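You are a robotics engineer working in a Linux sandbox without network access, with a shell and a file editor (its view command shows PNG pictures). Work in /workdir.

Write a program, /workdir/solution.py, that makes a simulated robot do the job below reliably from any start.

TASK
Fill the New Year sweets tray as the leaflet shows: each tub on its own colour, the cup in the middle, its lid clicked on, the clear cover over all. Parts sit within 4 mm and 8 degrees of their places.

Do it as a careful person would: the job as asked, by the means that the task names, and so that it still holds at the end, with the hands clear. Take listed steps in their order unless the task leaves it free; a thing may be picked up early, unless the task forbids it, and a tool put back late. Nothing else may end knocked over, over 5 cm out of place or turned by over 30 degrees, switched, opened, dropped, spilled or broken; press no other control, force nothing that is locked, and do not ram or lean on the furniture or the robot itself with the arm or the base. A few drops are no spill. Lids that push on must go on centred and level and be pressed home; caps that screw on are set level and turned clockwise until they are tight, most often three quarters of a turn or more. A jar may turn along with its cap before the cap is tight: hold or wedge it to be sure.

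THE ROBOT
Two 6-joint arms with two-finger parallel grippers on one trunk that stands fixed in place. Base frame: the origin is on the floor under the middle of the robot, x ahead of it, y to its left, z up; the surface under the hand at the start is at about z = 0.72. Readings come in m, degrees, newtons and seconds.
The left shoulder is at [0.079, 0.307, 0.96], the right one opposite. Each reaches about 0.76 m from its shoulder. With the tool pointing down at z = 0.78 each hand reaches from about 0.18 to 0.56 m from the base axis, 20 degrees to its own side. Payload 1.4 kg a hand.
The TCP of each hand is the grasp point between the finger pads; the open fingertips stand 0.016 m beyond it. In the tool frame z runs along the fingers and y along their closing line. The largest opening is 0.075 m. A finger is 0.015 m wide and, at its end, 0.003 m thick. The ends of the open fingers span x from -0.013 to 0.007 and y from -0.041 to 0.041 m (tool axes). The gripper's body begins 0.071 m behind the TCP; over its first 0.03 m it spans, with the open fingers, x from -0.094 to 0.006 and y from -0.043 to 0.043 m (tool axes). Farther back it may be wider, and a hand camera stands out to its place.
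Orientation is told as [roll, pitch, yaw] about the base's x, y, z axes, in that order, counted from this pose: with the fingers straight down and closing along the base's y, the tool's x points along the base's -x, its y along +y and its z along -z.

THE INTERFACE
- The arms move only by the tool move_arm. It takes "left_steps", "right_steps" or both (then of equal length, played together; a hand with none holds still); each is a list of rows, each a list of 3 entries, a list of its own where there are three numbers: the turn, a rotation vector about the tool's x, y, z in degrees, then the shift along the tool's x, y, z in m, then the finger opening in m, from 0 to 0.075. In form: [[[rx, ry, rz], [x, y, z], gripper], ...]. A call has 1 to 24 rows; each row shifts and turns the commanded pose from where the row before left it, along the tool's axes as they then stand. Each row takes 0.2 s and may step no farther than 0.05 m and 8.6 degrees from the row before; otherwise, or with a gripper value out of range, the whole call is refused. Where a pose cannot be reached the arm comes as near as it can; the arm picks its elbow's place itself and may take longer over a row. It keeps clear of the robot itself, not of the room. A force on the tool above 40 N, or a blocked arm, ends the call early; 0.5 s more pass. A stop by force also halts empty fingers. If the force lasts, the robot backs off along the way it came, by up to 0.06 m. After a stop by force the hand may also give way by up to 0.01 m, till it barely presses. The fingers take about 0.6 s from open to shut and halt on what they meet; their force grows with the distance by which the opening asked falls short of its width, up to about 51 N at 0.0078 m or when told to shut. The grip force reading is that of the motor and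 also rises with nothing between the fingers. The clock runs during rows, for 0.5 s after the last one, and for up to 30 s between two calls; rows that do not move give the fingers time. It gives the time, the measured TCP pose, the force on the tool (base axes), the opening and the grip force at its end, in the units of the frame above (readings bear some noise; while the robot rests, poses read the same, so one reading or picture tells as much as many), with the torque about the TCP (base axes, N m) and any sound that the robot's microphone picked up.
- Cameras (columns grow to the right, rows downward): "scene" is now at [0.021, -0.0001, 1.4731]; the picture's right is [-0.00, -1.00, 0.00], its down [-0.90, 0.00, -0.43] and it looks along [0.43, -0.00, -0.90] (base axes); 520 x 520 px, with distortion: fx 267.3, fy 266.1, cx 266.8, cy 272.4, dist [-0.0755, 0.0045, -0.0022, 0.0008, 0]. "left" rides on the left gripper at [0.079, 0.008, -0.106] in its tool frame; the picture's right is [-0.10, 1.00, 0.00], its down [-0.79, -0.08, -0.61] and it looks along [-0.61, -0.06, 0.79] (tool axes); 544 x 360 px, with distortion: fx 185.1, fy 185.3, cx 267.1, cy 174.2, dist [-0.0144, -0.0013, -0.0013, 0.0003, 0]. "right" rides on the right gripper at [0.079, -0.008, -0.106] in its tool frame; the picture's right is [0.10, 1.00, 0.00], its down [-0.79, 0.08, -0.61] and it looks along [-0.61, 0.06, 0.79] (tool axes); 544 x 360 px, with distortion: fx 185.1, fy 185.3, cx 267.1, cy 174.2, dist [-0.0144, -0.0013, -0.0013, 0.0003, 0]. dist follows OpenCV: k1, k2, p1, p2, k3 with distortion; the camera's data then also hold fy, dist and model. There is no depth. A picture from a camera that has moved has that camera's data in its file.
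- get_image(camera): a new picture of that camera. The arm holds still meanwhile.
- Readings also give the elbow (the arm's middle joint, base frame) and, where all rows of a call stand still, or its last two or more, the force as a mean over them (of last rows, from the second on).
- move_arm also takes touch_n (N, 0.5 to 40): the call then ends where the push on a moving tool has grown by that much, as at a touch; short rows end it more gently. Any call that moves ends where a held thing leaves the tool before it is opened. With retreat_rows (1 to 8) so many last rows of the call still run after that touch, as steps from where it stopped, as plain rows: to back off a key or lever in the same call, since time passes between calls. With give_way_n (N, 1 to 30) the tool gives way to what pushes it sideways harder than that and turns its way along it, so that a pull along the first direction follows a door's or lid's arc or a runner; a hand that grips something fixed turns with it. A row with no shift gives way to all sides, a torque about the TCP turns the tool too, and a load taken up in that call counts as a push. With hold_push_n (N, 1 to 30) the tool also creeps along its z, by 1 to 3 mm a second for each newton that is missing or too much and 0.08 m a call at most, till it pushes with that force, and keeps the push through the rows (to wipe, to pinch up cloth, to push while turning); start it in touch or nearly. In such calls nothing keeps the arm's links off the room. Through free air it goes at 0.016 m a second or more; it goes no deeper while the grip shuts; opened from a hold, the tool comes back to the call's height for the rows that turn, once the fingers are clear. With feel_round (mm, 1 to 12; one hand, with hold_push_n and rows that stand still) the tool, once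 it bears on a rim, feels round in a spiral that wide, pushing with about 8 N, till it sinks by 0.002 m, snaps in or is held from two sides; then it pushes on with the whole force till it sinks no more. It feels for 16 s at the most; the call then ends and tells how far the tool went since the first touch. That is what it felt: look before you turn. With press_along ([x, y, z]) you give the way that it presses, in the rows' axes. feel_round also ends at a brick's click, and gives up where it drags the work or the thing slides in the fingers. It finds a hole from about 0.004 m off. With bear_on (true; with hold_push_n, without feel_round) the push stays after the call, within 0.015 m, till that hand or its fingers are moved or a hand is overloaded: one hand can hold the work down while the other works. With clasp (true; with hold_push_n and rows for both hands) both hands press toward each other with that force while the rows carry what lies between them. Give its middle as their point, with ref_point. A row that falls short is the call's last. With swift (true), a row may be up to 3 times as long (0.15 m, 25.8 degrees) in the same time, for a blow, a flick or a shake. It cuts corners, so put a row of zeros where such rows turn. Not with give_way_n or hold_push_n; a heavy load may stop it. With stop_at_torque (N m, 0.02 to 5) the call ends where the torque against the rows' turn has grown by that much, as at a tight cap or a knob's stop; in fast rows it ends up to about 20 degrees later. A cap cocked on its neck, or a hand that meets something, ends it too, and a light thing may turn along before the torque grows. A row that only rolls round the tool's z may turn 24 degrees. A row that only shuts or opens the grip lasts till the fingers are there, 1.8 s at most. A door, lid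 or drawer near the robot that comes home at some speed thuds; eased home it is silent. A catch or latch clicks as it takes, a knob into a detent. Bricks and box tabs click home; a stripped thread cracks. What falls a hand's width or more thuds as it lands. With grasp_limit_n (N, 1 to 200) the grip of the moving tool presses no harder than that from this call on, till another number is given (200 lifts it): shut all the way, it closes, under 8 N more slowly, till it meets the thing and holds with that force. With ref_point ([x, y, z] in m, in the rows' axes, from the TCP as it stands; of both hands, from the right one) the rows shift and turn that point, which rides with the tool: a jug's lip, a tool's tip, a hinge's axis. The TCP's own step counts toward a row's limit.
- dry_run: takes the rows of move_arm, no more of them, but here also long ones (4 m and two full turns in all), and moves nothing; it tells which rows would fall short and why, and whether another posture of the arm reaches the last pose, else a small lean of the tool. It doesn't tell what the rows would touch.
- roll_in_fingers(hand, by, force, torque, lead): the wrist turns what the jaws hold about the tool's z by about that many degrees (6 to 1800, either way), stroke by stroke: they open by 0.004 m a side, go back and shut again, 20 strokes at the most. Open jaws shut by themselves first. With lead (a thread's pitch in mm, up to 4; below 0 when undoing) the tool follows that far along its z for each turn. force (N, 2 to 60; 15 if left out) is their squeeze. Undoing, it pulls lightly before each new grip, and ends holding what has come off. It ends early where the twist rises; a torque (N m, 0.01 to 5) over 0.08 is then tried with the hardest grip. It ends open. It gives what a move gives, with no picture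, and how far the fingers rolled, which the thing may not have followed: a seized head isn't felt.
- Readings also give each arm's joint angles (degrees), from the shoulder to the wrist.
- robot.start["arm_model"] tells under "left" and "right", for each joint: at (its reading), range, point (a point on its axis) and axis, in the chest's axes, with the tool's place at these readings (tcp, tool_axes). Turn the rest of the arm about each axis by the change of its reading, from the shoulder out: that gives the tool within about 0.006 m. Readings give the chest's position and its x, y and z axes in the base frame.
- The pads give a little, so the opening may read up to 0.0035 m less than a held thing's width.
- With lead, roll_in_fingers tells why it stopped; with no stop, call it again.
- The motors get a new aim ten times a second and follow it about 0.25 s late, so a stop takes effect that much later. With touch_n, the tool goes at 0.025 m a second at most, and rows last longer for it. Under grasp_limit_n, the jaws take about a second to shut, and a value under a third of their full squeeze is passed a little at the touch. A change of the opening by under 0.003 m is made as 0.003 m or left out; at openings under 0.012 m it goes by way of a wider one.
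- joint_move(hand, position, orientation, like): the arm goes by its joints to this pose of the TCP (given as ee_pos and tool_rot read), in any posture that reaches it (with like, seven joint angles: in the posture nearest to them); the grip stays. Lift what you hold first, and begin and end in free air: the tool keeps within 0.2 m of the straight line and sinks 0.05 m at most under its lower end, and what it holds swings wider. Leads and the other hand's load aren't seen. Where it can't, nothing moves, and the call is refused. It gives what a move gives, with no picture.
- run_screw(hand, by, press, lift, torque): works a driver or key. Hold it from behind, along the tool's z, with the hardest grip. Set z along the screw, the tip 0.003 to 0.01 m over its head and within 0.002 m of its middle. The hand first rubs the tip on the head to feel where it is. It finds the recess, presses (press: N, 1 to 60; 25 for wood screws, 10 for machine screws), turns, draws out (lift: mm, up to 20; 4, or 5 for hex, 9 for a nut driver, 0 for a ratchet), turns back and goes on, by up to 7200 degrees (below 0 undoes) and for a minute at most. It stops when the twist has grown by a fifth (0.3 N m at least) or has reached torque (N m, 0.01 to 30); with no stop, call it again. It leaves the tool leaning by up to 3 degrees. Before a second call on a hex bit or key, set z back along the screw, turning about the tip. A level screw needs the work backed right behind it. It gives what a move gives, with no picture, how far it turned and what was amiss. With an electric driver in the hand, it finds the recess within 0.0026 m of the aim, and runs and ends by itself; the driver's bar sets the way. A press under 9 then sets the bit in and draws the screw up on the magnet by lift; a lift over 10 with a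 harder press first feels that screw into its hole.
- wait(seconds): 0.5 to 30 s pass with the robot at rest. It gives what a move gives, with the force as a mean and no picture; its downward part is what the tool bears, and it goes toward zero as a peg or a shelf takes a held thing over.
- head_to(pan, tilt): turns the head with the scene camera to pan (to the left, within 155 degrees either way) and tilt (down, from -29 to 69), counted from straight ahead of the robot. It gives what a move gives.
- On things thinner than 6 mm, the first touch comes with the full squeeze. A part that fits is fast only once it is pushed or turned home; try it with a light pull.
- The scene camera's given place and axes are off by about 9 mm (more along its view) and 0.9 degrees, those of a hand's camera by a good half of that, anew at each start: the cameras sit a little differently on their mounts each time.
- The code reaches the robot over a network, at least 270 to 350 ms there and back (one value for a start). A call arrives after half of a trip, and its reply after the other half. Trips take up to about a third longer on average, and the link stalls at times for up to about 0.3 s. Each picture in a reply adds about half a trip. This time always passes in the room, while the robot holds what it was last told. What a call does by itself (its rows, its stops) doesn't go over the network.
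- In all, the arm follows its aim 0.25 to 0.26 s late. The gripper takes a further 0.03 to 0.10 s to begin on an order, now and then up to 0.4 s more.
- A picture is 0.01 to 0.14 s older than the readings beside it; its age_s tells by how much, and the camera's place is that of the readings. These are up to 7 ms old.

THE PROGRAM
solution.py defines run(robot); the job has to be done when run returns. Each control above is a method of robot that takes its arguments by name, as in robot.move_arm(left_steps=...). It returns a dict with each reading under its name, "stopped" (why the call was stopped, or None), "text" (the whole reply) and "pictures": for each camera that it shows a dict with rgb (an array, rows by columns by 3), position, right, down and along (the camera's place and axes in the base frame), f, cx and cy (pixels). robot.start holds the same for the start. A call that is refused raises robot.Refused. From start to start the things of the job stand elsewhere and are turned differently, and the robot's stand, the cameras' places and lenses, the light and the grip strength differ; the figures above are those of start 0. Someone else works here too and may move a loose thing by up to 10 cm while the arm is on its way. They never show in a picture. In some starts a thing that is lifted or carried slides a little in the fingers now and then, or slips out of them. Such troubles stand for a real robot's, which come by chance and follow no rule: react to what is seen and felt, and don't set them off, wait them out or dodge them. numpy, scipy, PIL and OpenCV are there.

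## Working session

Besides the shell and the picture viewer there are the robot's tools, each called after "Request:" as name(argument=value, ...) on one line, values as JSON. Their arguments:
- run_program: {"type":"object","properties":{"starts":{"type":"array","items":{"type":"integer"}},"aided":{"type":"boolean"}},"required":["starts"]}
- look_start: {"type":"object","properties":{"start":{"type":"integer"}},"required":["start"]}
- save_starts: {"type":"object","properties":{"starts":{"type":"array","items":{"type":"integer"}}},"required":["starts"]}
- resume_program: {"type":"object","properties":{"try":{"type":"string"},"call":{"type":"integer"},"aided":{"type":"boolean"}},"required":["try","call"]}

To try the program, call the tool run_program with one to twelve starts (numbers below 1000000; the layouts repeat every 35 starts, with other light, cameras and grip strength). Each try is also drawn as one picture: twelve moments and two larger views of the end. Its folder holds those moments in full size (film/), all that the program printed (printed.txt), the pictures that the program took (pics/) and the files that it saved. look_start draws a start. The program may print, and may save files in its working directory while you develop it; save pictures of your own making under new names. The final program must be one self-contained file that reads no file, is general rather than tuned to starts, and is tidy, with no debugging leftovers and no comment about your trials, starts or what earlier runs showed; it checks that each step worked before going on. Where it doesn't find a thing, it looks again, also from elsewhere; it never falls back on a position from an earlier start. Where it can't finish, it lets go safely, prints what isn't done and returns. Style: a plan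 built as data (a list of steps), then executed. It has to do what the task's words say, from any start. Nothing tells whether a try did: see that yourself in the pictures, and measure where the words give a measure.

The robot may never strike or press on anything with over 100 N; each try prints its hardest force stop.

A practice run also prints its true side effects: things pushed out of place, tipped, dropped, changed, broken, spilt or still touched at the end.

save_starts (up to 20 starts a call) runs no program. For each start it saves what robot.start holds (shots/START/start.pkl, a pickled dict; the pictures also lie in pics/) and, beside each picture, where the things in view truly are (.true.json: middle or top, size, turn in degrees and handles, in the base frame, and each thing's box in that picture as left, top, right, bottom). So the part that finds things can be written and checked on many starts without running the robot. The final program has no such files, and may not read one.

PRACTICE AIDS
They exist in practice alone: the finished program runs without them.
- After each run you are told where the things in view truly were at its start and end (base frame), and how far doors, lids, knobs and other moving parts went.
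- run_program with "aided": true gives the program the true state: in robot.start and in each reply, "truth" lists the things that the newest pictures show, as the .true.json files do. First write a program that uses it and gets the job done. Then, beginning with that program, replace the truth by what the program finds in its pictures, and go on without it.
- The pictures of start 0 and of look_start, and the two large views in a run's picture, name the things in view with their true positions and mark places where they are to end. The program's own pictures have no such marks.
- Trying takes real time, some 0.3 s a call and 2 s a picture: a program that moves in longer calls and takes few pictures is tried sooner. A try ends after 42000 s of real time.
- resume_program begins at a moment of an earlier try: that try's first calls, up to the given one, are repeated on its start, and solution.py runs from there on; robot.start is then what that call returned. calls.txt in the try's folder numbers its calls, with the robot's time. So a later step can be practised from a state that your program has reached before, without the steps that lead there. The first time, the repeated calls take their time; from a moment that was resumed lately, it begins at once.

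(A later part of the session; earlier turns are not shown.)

View /workdir/v/a.png

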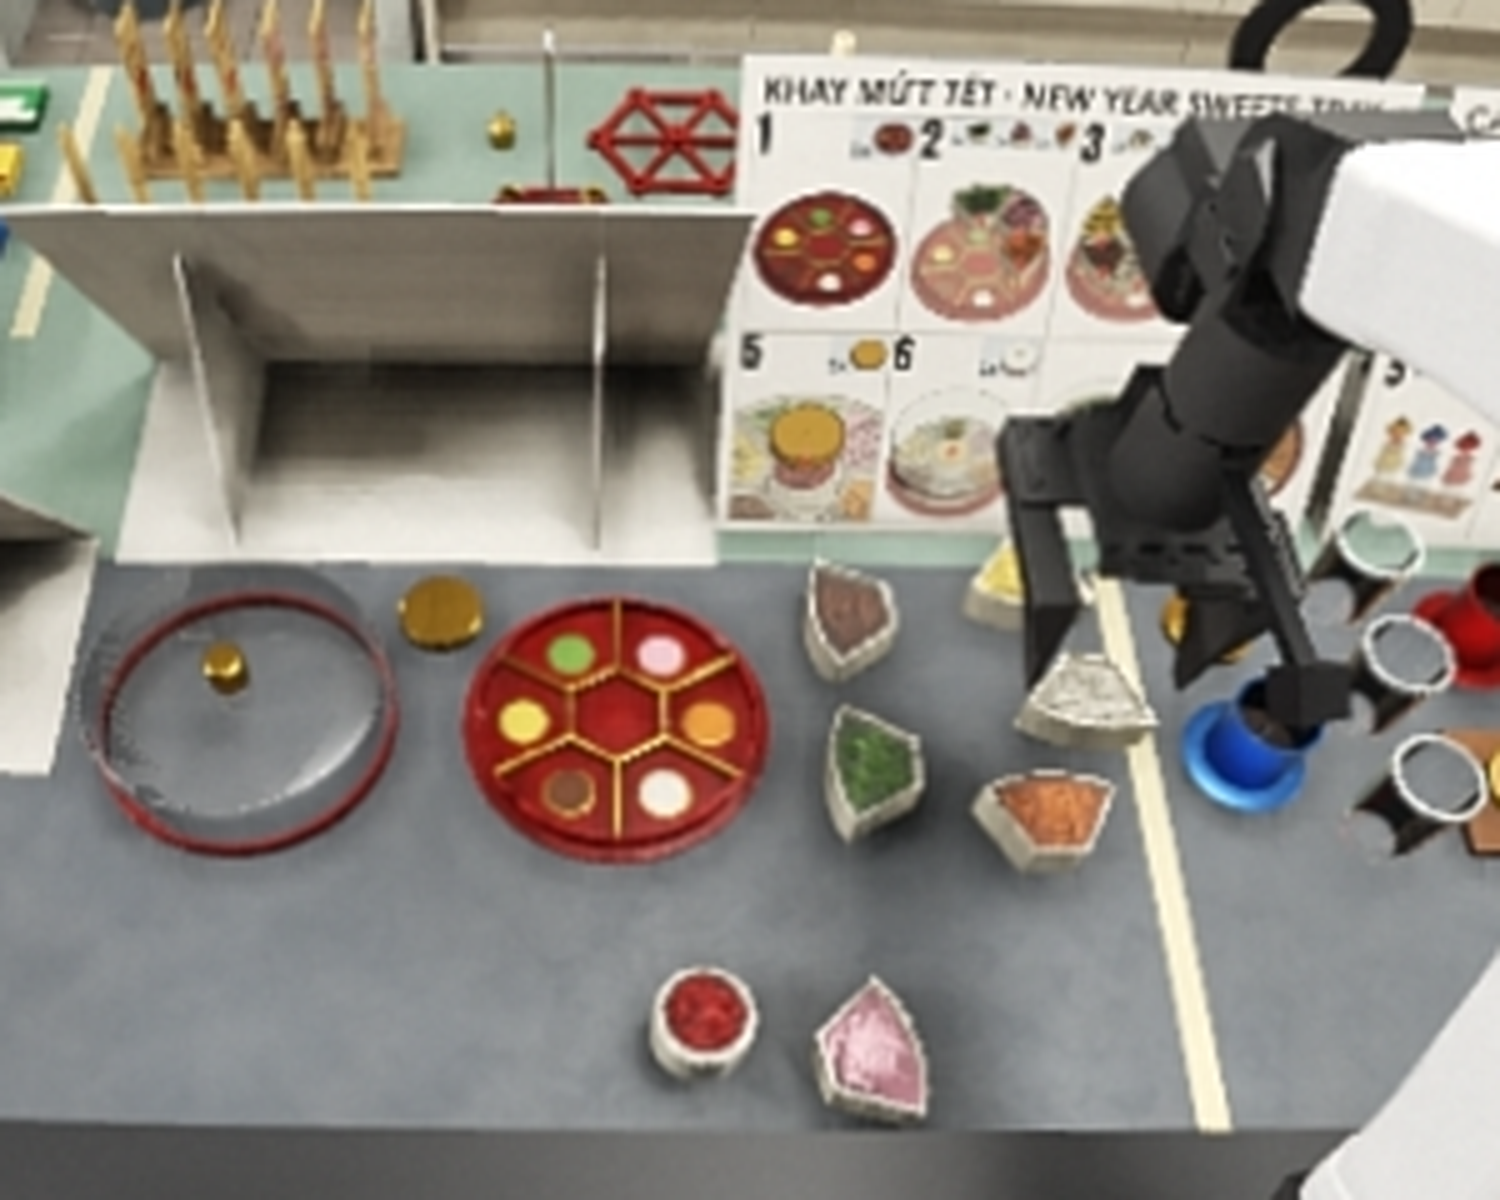

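View /workdir/v/b.png

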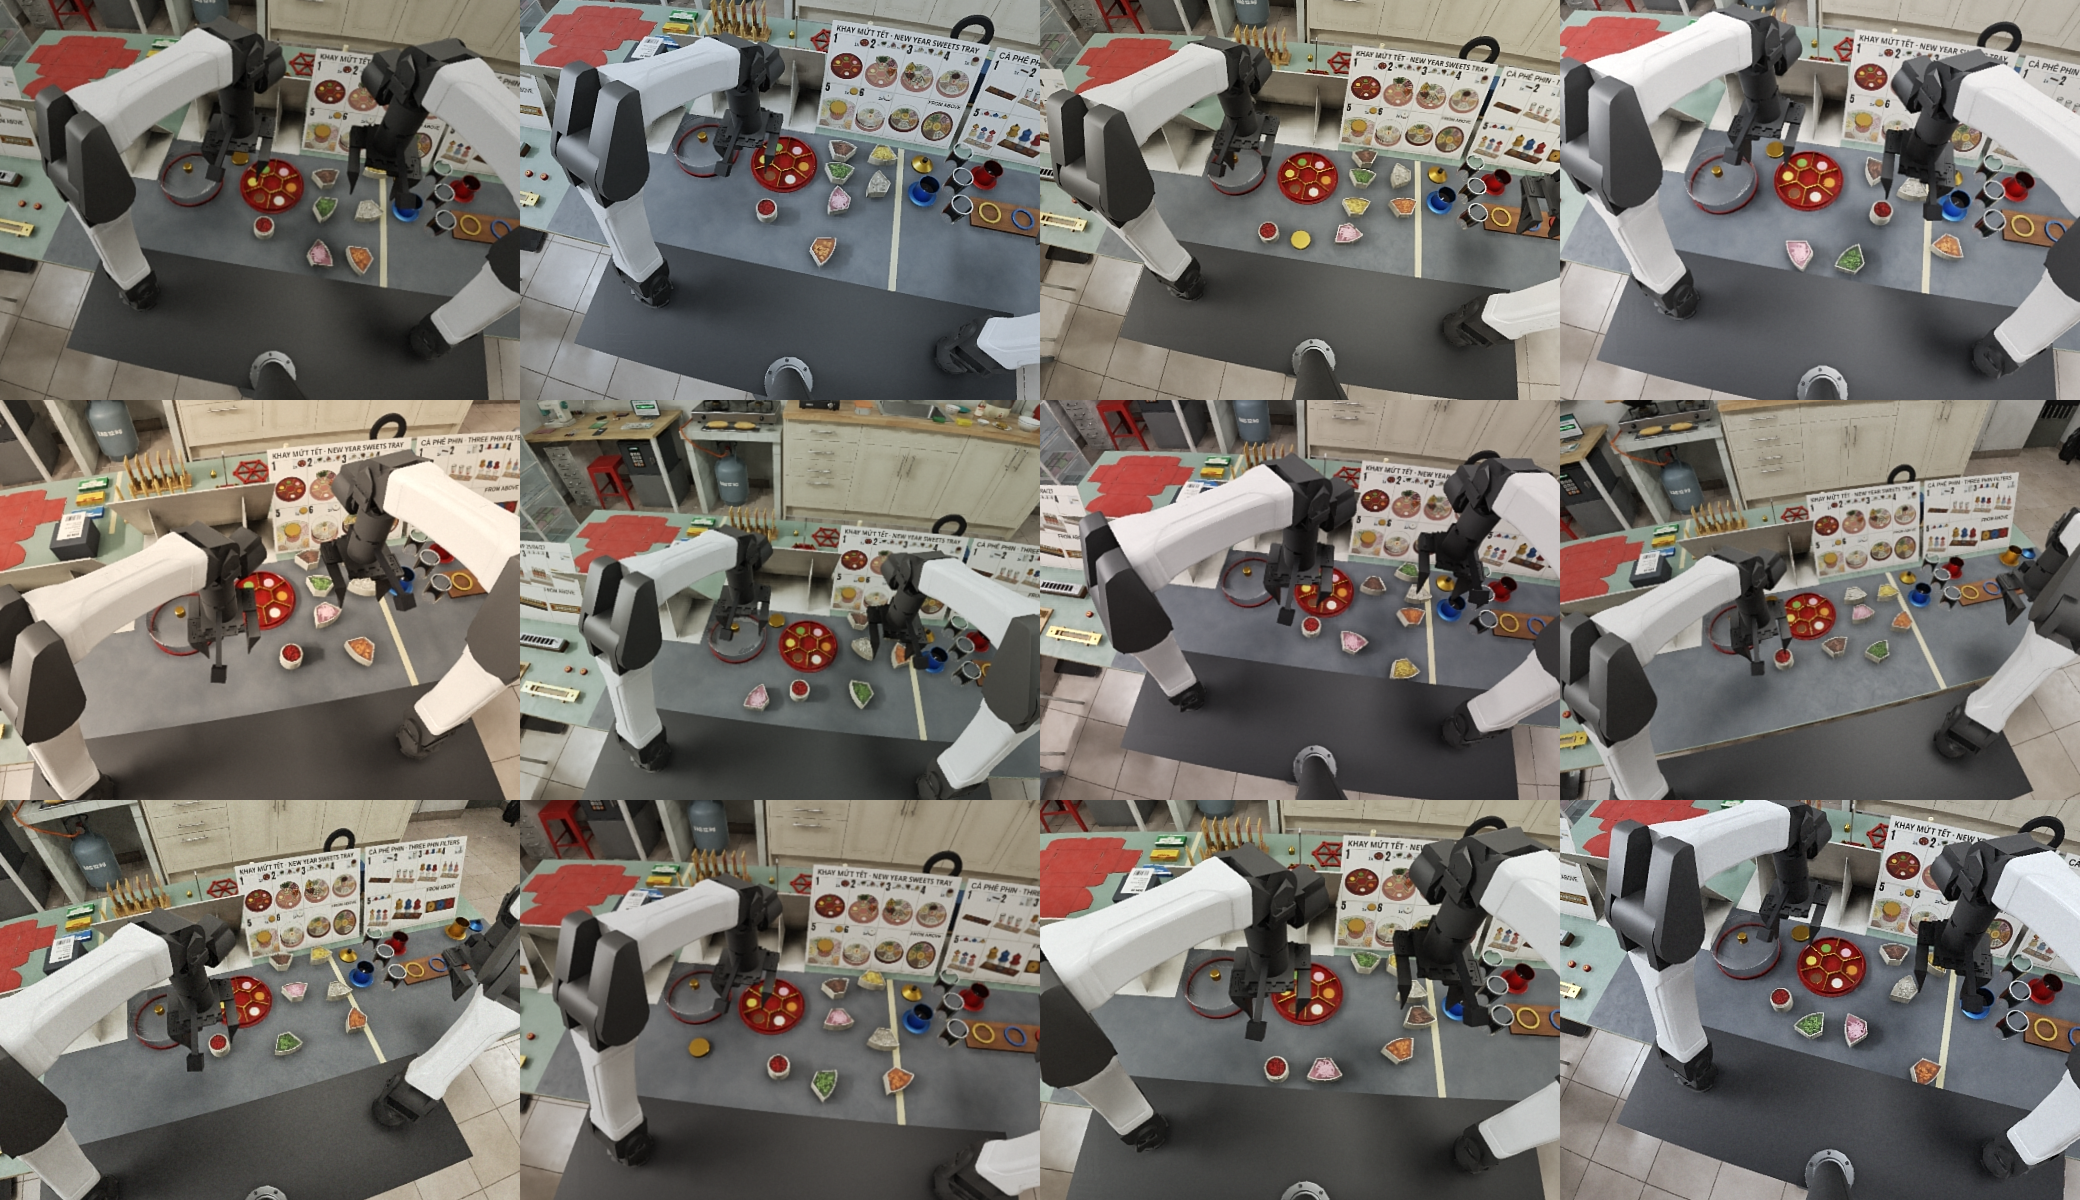

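View /workdir/v/c.png

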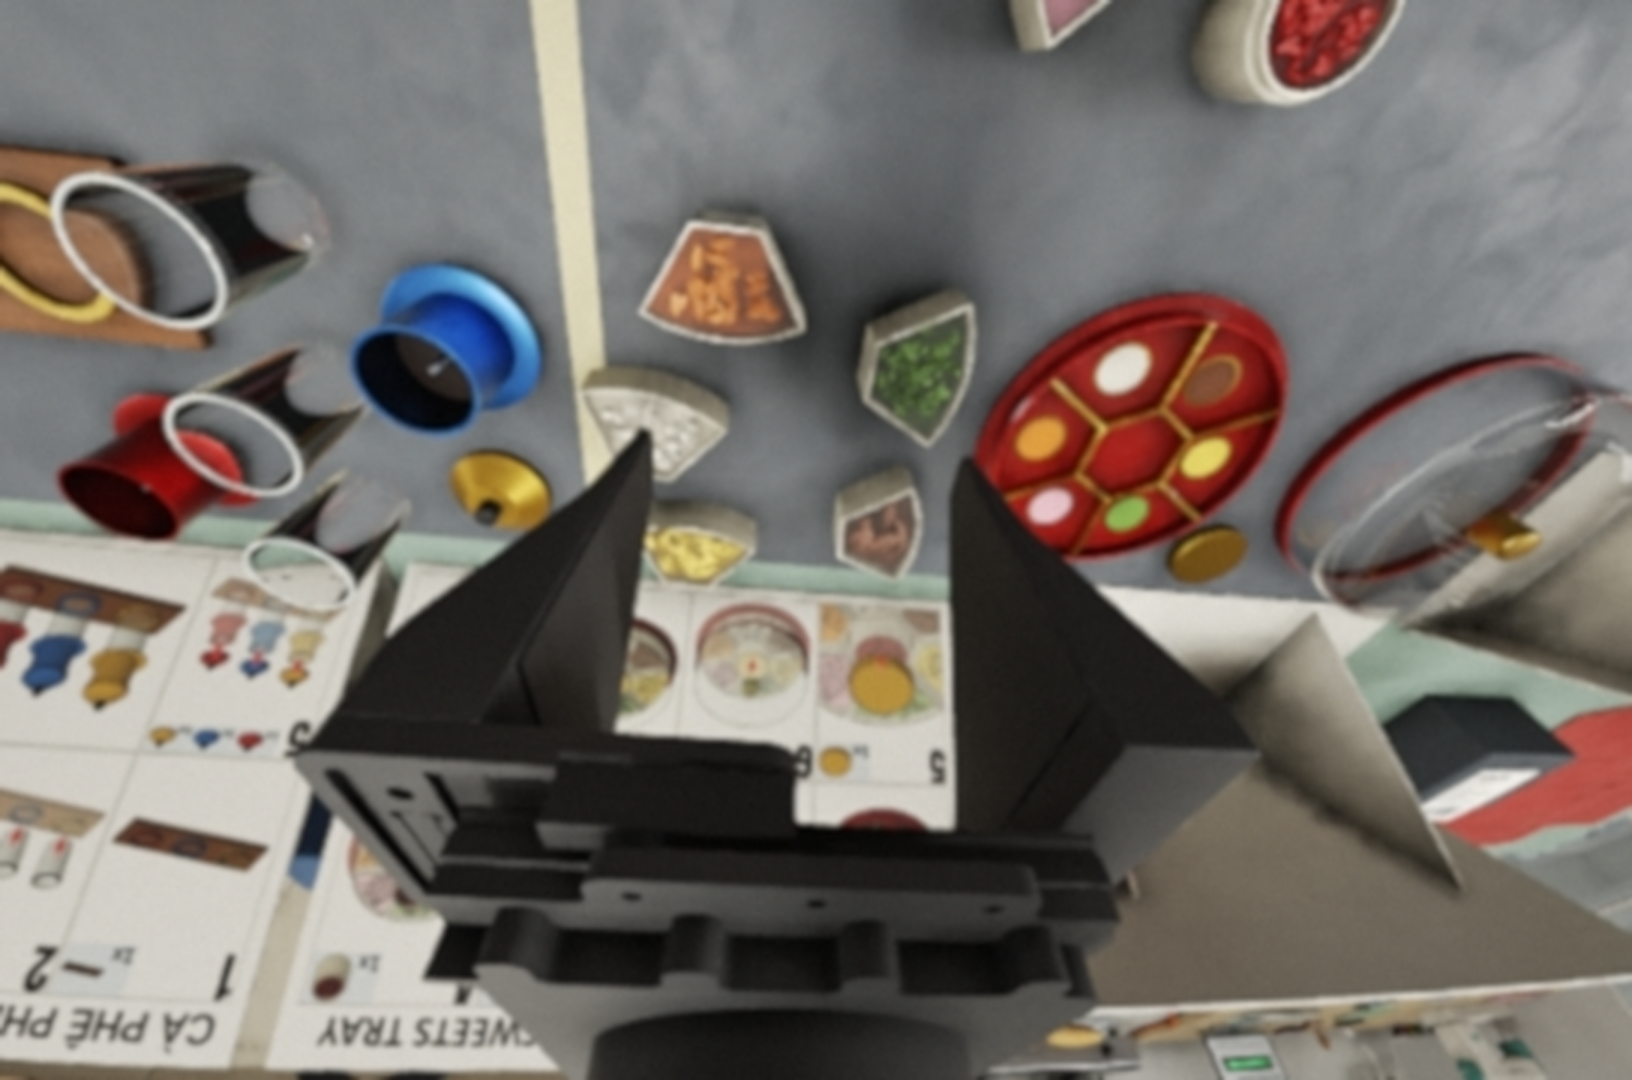

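```bash
cd /workdir; cat > solution.py <<'E'
import numpy as np, os, sys
from scipy.spatial.transform import Rotation as Rot
R0=np.diag([-1.,1,-1])
def pose(r,h):
    return np.array(r[h+'_ee_pos']), Rot.from_euler('xyz',r[h+'_tool_rot'],degrees=True).as_matrix()@R0
def rows(p0,Ra,p1,Rb,g):
    rv=Rot.from_matrix(Ra.T@Rb).as_rotvec()
    n=int(max(1,np.ceil(np.linalg.norm(p1-p0)/0.03),np.ceil(np.degrees(np.linalg.norm(rv))/7)))
    out=[];R=Ra
    for i in range(n):
        out.append([np.degrees(rv/n).tolist(),(R.T@(p1-p0)/n).tolist(),g])
        R=R@Rot.from_rotvec(rv/n).as_matrix()
    return out
def run(robot):
    print(os.getcwd(),os.listdir('.'),[m for m in dir(robot) if not m.startswith('_')])
    r=robot.start
    cmd={h:pose(r,h) for h in('left','right')}
    def go(h,p,rpy,g=0.075,full=False):
        R=Rot.from_euler('xyz',rpy,degrees=True).as_matrix()@R0
        rs=rows(*cmd[h],np.array(p,float),R,g)
        r=robot.move_arm(**{h+'_steps':rs})
        cmd[h]=(np.array(p,float),R)
        print(h,p,rpy,'->',r[h+'_ee_pos'],r[h+'_tool_rot'],r[h+'_contact_force'],r['t'],r['stopped'],list(r['pictures']))
        if full: print(r['text'],r.keys())
        return r
    go('right',[0.40,-0.287,0.88],[0,0,0],full=True)
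    go('right',[0.40,-0.287,0.82],[0,0,0])
    r=robot.get_image(camera='right'); print(r['text'],r.keys())
    go('right',[0.40,-0.287,0.79],[0,0,0])
    robot.get_image(camera='right')
    for i in range(3):
        r=robot.move_arm(right_steps=[[[0,0,0],[0,0,0],0.075]]); print('zero',r['right_ee_pos'],r['right_tool_rot'])
    go('right',[0.40,-0.287,0.90],[0,0,0])
    go('right',[0.56,-0.30,0.92],[0,-25,0])
    robot.get_image(camera='right')
    go('right',[0.44,-0.03,0.86],[0,-10,20])
    robot.get_image(camera='right')
    go('right',[0.44,-0.03,0.80],[0,-10,20])
    robot.get_image(camera='right')
    go('right',[0.30,-0.07,0.86],[0,0,0])
    go('right',[0.29,-0.07,0.80],[0,0,0])
    robot.get_image(camera='right')
    go('right',[0.30,-0.07,0.92],[0,0,0])
    go('right',[0.25,-0.5,0.96],[0,0,0])
    go('left',[0.45,0.22,0.90],[0,-10,0])
    go('left',[0.45,0.22,0.84],[0,-10,0])
    robot.get_image(camera='left')
    go('left',[0.51,0.11,0.84],[0,-25,-20])
    go('left',[0.52,0.11,0.79],[0,-25,-20])
    robot.get_image(camera='left')
    go('left',[0.45,0.11,0.92],[0,-10,0])
    go('left',[0.25,0.4,0.96],[0,0,0])
    r=robot.head_to(pan=0,tilt=55); print(r['text'],list(r['pictures']))
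    robot.get_image(camera='scene')
    r=robot.dry_run(right_steps=[[[0,0,0],[-0.5,0,0],0.075]]); print(r)
E
```

```text
(no output)
```

Request:
run_program(starts=[0], aided=true)

```text
start 0: the program ran to its end; ended at 44 s after 31 calls; force stops 0; side effects: none; picture: runs/004_start0/film.png
truly, at the start (base frame, m): lacquer sweets tray middle [0.46, -0.02, 0.729], turned -90.0 degrees; candied kumquat tub middle [0.384, -0.287, 0.737], turned 1.0 degrees; coconut ribbon tub middle [0.232, -0.161, 0.737], turned -75.0 degrees; pumpkin seed tub middle [0.417, -0.18, 0.737], turned 91.0 degrees; candied ginger tub middle [0.565, -0.3, 0.737], turned 174.0 degrees; candied tamarind tub middle [0.533, -0.175, 0.737], turned 97.0 degrees; lotus seed tub middle [0.472, -0.325, 0.737], turned 170.0 degrees; melon seed cup middle [0.251, -0.068, 0.743], turned 2.0 degrees; clear tray cover middle [0.46, 0.22, 0.759], turned -90.0 degrees; gold cup lid middle [0.545, 0.098, 0.725], turned 180.0 degrees; blue phin cup middle [0.44, -0.43, 0.75], turned -90.0 degrees; mailer leaflet middle [0.517, 0.555, 0.853], turned 90.0 degrees; small coffee glass middle [0.387, -0.51, 0.759], turned -90.0 degrees; gold phin lid middle [0.545, -0.43, 0.737], turned -90.0 degrees; small coffee glass middle [0.475, -0.515, 0.759], turned -90.0 degrees; sweets tray leaflet middle [0.716, -0.3, 0.853], turned -90.0 degrees
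truly, at the end (base frame, m): lacquer sweets tray middle [0.46, -0.02, 0.729], turned -90.0 degrees; candied kumquat tub middle [0.384, -0.287, 0.737], turned 1.0 degrees; coconut ribbon tub middle [0.232, -0.161, 0.737], turned -75.0 degrees; pumpkin seed tub middle [0.417, -0.18, 0.737], turned 91.0 degrees; candied ginger tub middle [0.565, -0.3, 0.737], turned 174.0 degrees; candied tamarind tub middle [0.533, -0.175, 0.737], turned 97.0 degrees; lotus seed tub middle [0.472, -0.325, 0.737], turned 170.0 degrees; melon seed cup middle [0.251, -0.068, 0.743], turned 2.0 degrees; clear tray cover middle [0.457, 0.221, 0.759], turned -91.0 degrees; gold cup lid middle [0.545, 0.098, 0.725], turned 180.0 degrees; small coffee glass middle [0.387, -0.51, 0.759], turned -90.0 degrees; blue phin cup middle [0.44, -0.43, 0.75], turned -90.0 degrees; small coffee glass middle [0.475, -0.515, 0.759], turned -90.0 degrees; coffee serving board middle [0.415, -0.72, 0.729], turned -90.0 degrees; mailer leaflet middle [0.529, 0.546, 0.853], turned 94.0 degrees; small coffee glass middle [0.563, -0.52, 0.759], turned -90.0 degrees
at the shoulder); short by 0.329 m and 0.0 degrees; no clear posture reaches the last pose from here)', 'truth': [{'name': 'lacquer sweets tray', 'centre': [0.46, -0.02, 0.729], 'size': [0.199, 0.199, 0.019], 'yaw': -90.0, 'tilt': 0, 'foot_top_z': [0.72, 0.739]}, {'name': 'candied kumquat tub', 'centre': [0.384, -0.287, 0.737], 'size': [0.054, 0.083, 0.034], 'yaw': 1.0, 'tilt': 0, 'foot_top_z': [0.72, 0.754]}, {'name': 'coconut ribbon tub', 'centre': [0.232, -0.161, 0.737], 'size': [0.054, 0.083, 0.034], 'yaw': -75.0, 'tilt': 0, 'foot_top_z': [0.72, 0.754]}, {'name': 'pumpkin seed tub', 'centre': [0.417, -0.18, 0.737], 'size': [0.054, 0.083, 0.034],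 'yaw': 91.0, 'tilt': 0, 'foot_top_z': [0.72, 0.754]}, {'name': 'candied ginger tub', 'centre': [0.565, -0.3, 0.737], 'size': [0.054, 0.083, 0.034], 'yaw': 174.0, 'tilt': 0, 'foot_top_z': [0.72, 0.754]}, {'name': 'candied tamarind tub', 'centre': [0.533, -0.175, 0.737], 'size': [0.054, 0.083, 0.034], 'yaw': 97.0, 'tilt': 0, 'foot_top_z': [0.72, 0.754]}, {'name': 'lotus seed tub', 'centre': [0.472, -0.325, 0.737], 'size': [0.054, 0.083, 0.034], 'yaw': 170.0, 'tilt': 0, 'foot_top_z': [0.72, 0.754]}, {'name': 'melon seed cup', 'centre': [0.251, -0.068, 0.743], 'size': [0.056, 0.056, 0.046], 'yaw': 2.0, 'tilt': 0, 'foot_top_z': [0.72, 0.766]}, {'name': 'clear tray cover', 'centre': [0.457, 0.221, 0.759], 'size': [0.194, 0.194, 0.078], 'yaw': -91.0, 'tilt': 0, 'foot_top_z': [0.72, 0.798]}, {'name': 'gold cup lid', 'centre': [0.545, 0.098, 0.725], 'size': [0.057, 0.057, 0.011], 'yaw': 180.0, 'tilt': 0, 'foot_top_z': [0.72, 0.731]}, {'name': 'small coffee glass', 'centre': [0.387, -0.51, 0.759], 'size': [0.058, 0.058, 0.078], 'yaw': -90.0, 'tilt': 0, 'foot_top_z': [0.72, 0.798]}, {'name': 'blue phin cup', 'centre': [0.44, -0.43, 0.75], 'size': [0.082, 0.082, 0.06], 'yaw': -90.0, 'tilt': 0, 'foot_top_z': [0.72, 0.78]}, {'name': 'small coffee glass', 'centre': [0.475, -0.515, 0.759], 'size': [0.058, 0.058, 0.078], 'yaw': -90.0, 'tilt': 0, 'foot_top_z': [0.72, 0.798]}, {'name': 'coffee serving board', 'centre': [0.415, -0.72, 0.729], 'size': [0.3, 0.092, 0.018], 'yaw': -90.0, 'tilt': 0, 'foot_top_z': [0.72, 0.738]}, {'name': 'mailer leaflet', 'centre': [0.529, 0.546, 0.853], 'size': [0.42, 0.193, 0.265], 'yaw': 94.0, 'tilt': 0, 'foot_top_z': [0.72, 0.985]}, {'name': 'small coffee glass', 'centre': [0.563, -0.52, 0.759], 'size': [0.058, 0.058, 0.078], 'yaw': -90.0, 'tilt': 0, 'foot_top_z':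 [0.72, 0.798]}], 'pictures': {}}
```

```bash
cd /workdir/runs/004_start0; cut -c1-420 printed.txt; cat calls.txt | cut -c1-150; ls pics film
```

```text
/workdir/runs/004_start0 ['.link', 'solution.py', 'printed.txt', 'pics'] ['Refused', 'start']
right [0.4, -0.287, 0.88] [0, 0, 0] -> [0.3994, -0.2854, 0.8834] [0.3, 0.1, -0.2] [0.1, 0.5, 0.5] 1.3 None []
t: 1.3
left_ee_pos: [0.291, 0.4137, 0.9317]
left_tool_rot: [0.8, 0.4, 0.0]
left_contact_force: [-0.3, 0.2, 0.1]
left_torque: [-0.03, -0.03, 0.01]
left_opening: 0.075
left_grip_force: 0.1
left_joint angles: [-21.9, 6.7, 0.0, 108.6, 64.8, 90.9, -21.9]
left_elbow: [0.107, 0.3191, 1.2218]
right_ee_pos: [0.3994, -0.2854, 0.8834]
right_tool_rot: [0.3, 0.1, -0.2]
right_contact_force: [0.1, 0.5, 0.5]
right_torque: [-0.02, 0.05, -0.05]
right_opening: 0.075
right_grip_force: 0.1
right_joint angles: [2.0, 27.5, 0.0, 92.5, 60.1, 89.7, 2.2]
right_elbow: [0.2021, -0.295, 1.1939]
right joints allow a turn about the tool's z of: [120.0, -120.0]
chest position: [0.0, -0.0001, 0.96]
chest axes: [[1.0, 0.0, 0.0], [0.0, 1.0, 0.0], [0.0, 0.0, 1.0]]
head pan, tilt: [-0.1, 64.4] dict_keys(['stopped', 'text', 't', 'left_ee_pos', 'left_tool_rot', 'left_contact_force', 'left_torque', 'left_opening', 'left_grip_force', 'left_joint angles', 'left_elbow', 'right_ee_pos', 'right_tool_rot', 'right_contact_force', 'right_torque', 'right_opening', 'right_grip_force', 'right_joint angles', 'right_elbow', "right joints allow a turn about the tool's z of", 'chest position', '
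right [0.4, -0.287, 0.82] [0, 0, 0] -> [0.4017, -0.2871, 0.8222] [0.0, -0.3, -0.2] [3.7, -0.3, -0.2] 2.9 None []
taken dict_keys(['stopped', 'text', 'taken', 'truth', 'pictures'])
right [0.4, -0.287, 0.79] [0, 0, 0] -> [0.4, -0.2861, 0.7922] [0.0, -0.1, 0.0] [0.1, -0.6, 0.8] 4.5 None []
zero [0.4002, -0.2866, 0.7923] [0.0, -0.2, -0.1]
zero [0.4002, -0.2866, 0.7923] [0.0, -0.2, -0.1]
zero [0.4002, -0.2866, 0.7923] [0.0, -0.2, -0.1]
right [0.4, -0.287, 0.9] [0, 0, 0] -> [0.399, -0.2866, 0.8978] [0.0, 0.3, -0.1] [0.1, 1.1, -1.2] 9.9 None []
right [0.56, -0.3, 0.92] [0, -25, 0] -> [0.5581, -0.2996, 0.9229] [0.0, -24.7, -0.2] [-6.1, 0.1, -1.4] 11.9 None []
right [0.44, -0.03, 0.86] [0, -10, 20] -> [0.4402, -0.031, 0.8613] [-0.1, -10.2, 20.4] [-5.1, -4.6, -1.4] 15.6 None []
right [0.44, -0.03, 0.8] [0, -10, 20] -> [0.4412, -0.0289, 0.8043] [-0.1, -10.2, 20.5] [0.2, 0.5, 0.8] 17.4 None []
right [0.3, -0.07, 0.86] [0, 0, 0] -> [0.303, -0.0702, 0.8587] [0.1, -0.3, 0.1] [0.5, 0.0, 0.6] 20.0 None []
right [0.29, -0.07, 0.8] [0, 0, 0] -> [0.2926, -0.0705, 0.8044] [0.1, -0.3, 0.2] [0.5, 0.2, 0.3] 21.4 None []
right [0.3, -0.07, 0.92] [0, 0, 0] -> [0.2978, -0.0704, 0.9181] [-0.3, 0.2, 0.1] [-0.7, -0.7, -1.9] 23.8 None []
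right [0.25, -0.5, 0.96] [0, 0, 0] -> [0.2488, -0.5006, 0.9596] [-0.6, 0.3, -0.1] [-1.3, 2.5, -1.0] 27.7 None []
left [0.45, 0.22, 0.9] [0, -10, 0] -> [0.4498, 0.2197, 0.9018] [-0.4, -10.1, -0.1] [-5.2, 0.9, -1.2] 30.4 None []
left [0.45, 0.22, 0.84] [0, -10, 0] -> [0.4506, 0.2193, 0.8434] [-0.5, -10.4, 0.0] [0.8, 0.4, 1.5] 31.8 None []
left [0.51, 0.11, 0.84] [0, -25, -20] -> [0.5117, 0.1102, 0.8426] [0.0, -25.4, -19.7] [5.1, -1.2, -0.9] 34.3 None []
left [0.52, 0.11, 0.79] [0, -25, -20] -> [0.5217, 0.1085, 0.794] [0.1, -25.5, -19.9] [-3.8, 1.5, 1.1] 35.6 None []
left [0.45, 0.11, 0.92] [0, -10, 0] -> [0.4493, 0.111, 0.917] [0.1, -9.6, -0.1] [2.5, -1.7, -0.5] 37.9 None []
left [0.25, 0.4, 0.96] [0, 0, 0] -> [0.2519, 0.4009, 0.9586] [0.2, -0.4, 0.2] [1.7, 0.4, 1.3] 41.2 None []
t: 42.6
left_ee_pos: [0.2513, 0.4008, 0.9593]
left_tool_rot: [0.2, -0.3, 0.2]
left_contact_force: [0.7, 0.9, 0.2]
left_torque: [0.04, -0.01, -0.01]
left_opening: 0.075
left_grip_force: 0.1
left_joint angles: [-23.2, -3.6, 0.0, 112.8, 70.5, 90.0, -22.9]
left_elbow: [0.0632, 0.3009, 1.2228]
right_ee_pos: [0.2493, -0.501, 0.9598]
right_tool_rot: [-0.7, 0.2, -0.1]
right_contact_force: [0.1, 0.8, -0.3]
right_torque: [-0.04, 0.02, -0.01]
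right_opening: 0.075
right_grip_force: 0.1
right_joint angles: [-40.4, 7.7, 0.0, 101.0, 71.0, 90.6, -40.3]
right_elbow: [0.102, -0.336, 1.2221]
chest position: [0.0, -0.0001, 0.96]
chest axes: [[1.0, 0.0, 0.0], [0.0, 1.0, 0.0], [0.0, 0.0, 1.0]]
head pan, tilt: [-0.1, 55.0] []
{'stopped': None, 'text': 'right hand would fall short: row 1 (row 1: joint 4 at its end (1 is at the shoulder); short by 0.329 m and 0.0 degrees; no clear posture reaches the last pose from here)', 'right hand would fall short': 'row 1 (row 1: joint 4 at its end (1 is at the shoulder); short by 0.329 m and 0.0 degrees; no clear posture reaches the last pose from here)', 'truth': [{'name': 'lacquer sweets tray', 'cen
1 1.3 s move_arm
2 2.9 s move_arm
3 3.3 s get_image
4 4.5 s move_arm
5 4.9 s get_image
6 6.1 s move_arm
7 7.1 s move_arm
8 8.2 s move_arm
9 9.9 s move_arm
10 11.9 s move_arm
11 12.3 s get_image
12 15.6 s move_arm
13 15.9 s get_image
14 17.4 s move_arm
15 17.8 s get_image
16 20.0 s move_arm
17 21.4 s move_arm
18 21.8 s get_image
19 23.8 s move_arm
20 27.7 s move_arm
21 30.4 s move_arm
22 31.8 s move_arm
23 32.2 s get_image
24 34.3 s move_arm
25 35.6 s move_arm
26 35.9 s get_image
27 37.9 s move_arm
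28 41.2 s move_arm
29 42.6 s head_to
30 43.0 s get_image
31 43.5 s dry_run
film:
00_0s.png
01_6s.png
02_12s.png
03_12s.png
04_17s.png
05_24s.png
06_30s.png
07_36s.png
08_41s.png
09_41s.png
10_43s.png
11_44s.png

pics:
000_left.json
000_left.png
000_right.json
000_right.png
000_scene.json
000_scene.png
003_right.json
003_right.png
005_right.json
005_right.png
013_right.json
013_right.png
015_right.json
015_right.png
018_right.json
018_right.png
021_right.json
021_right.png
028_left.json
028_left.png
032_left.json
032_left.png
037_scene.json
037_scene.png
```

View /workdir/runs/004_start0/film.png

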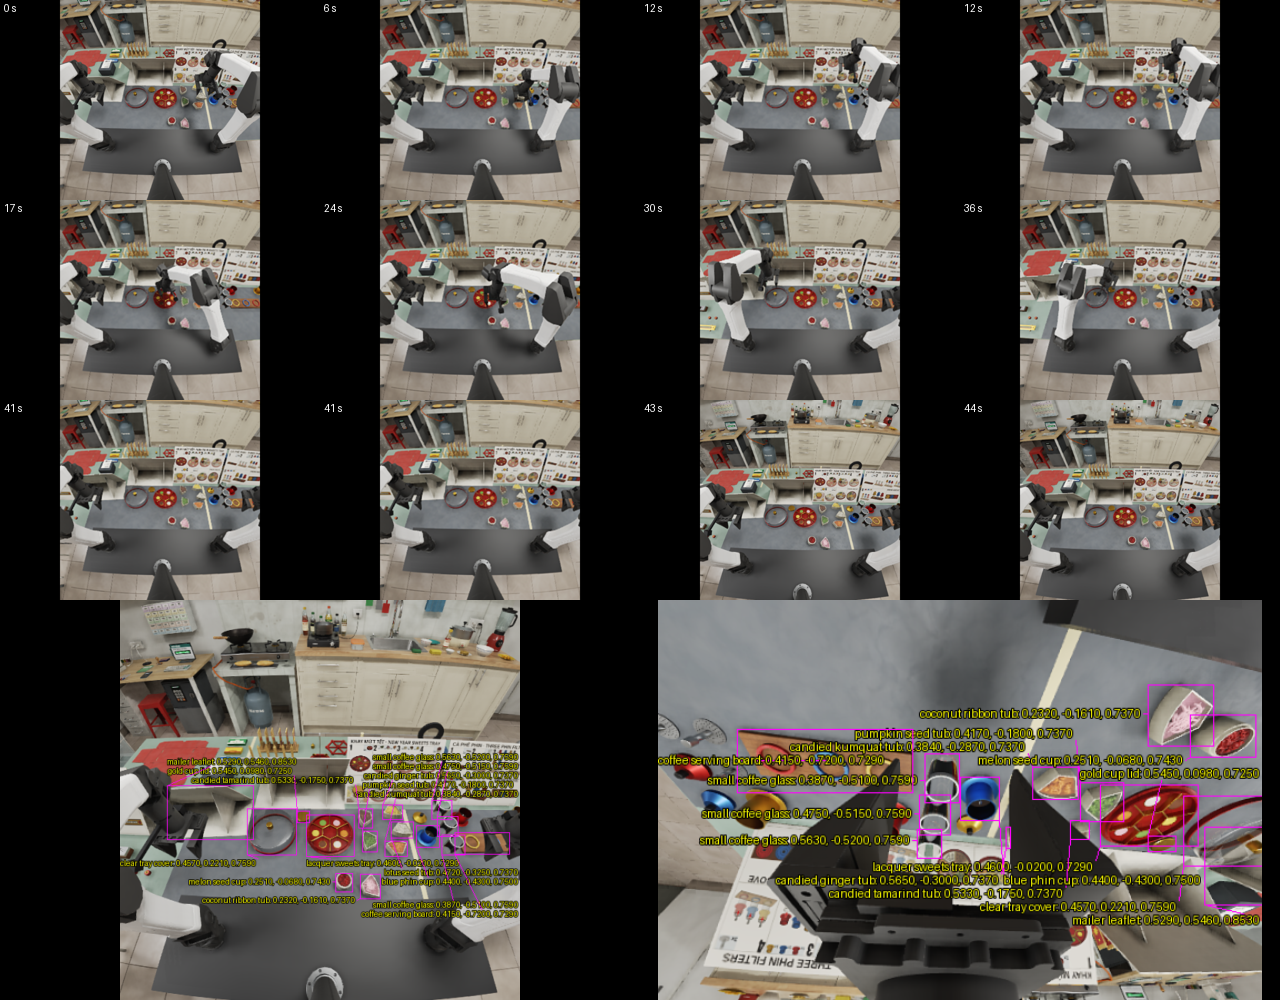

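```bash
cd /workdir; cat > mont.py <<'E'
import sys
from PIL import Image, ImageDraw
# mont.py out cols scale [crop=x0,y0,x1,y1] files...
out,cols,sc=sys.argv[1],int(sys.argv[2]),float(sys.argv[3]); fs=sys.argv[4:]
crop=None
if fs[0].startswith('crop='): crop=tuple(map(int,fs[0][5:].split(','))); fs=fs[1:]
ims=[]
for f in fs:
    m=Image.open(f).convert('RGB')
    if crop: m=m.crop(crop)
    m=m.resize((int(m.width*sc),int(m.height*sc)),Image.LANCZOS)
    ImageDraw.Draw(m).text((3,3),f.split('/')[-1],fill=(255,255,0)); ims.append(m)
w=max(m.width for m in ims);h=max(m.height for m in ims)
W=Image.new('RGB',(w*cols,h*((len(ims)+cols-1)//cols)))
for i,m in enumerate(ims): W.paste(m,((i%cols)*w,(i//cols)*h))
W.save(out)
E
P=runs/004_start0/pics; python3 mont.py v/a.png 2 1.7 $P/005_right.png $P/013_right.png $P/018_right.png $P/021_right.png $P/028_left.png $P/032_left.png
```

```text
(no output)
```

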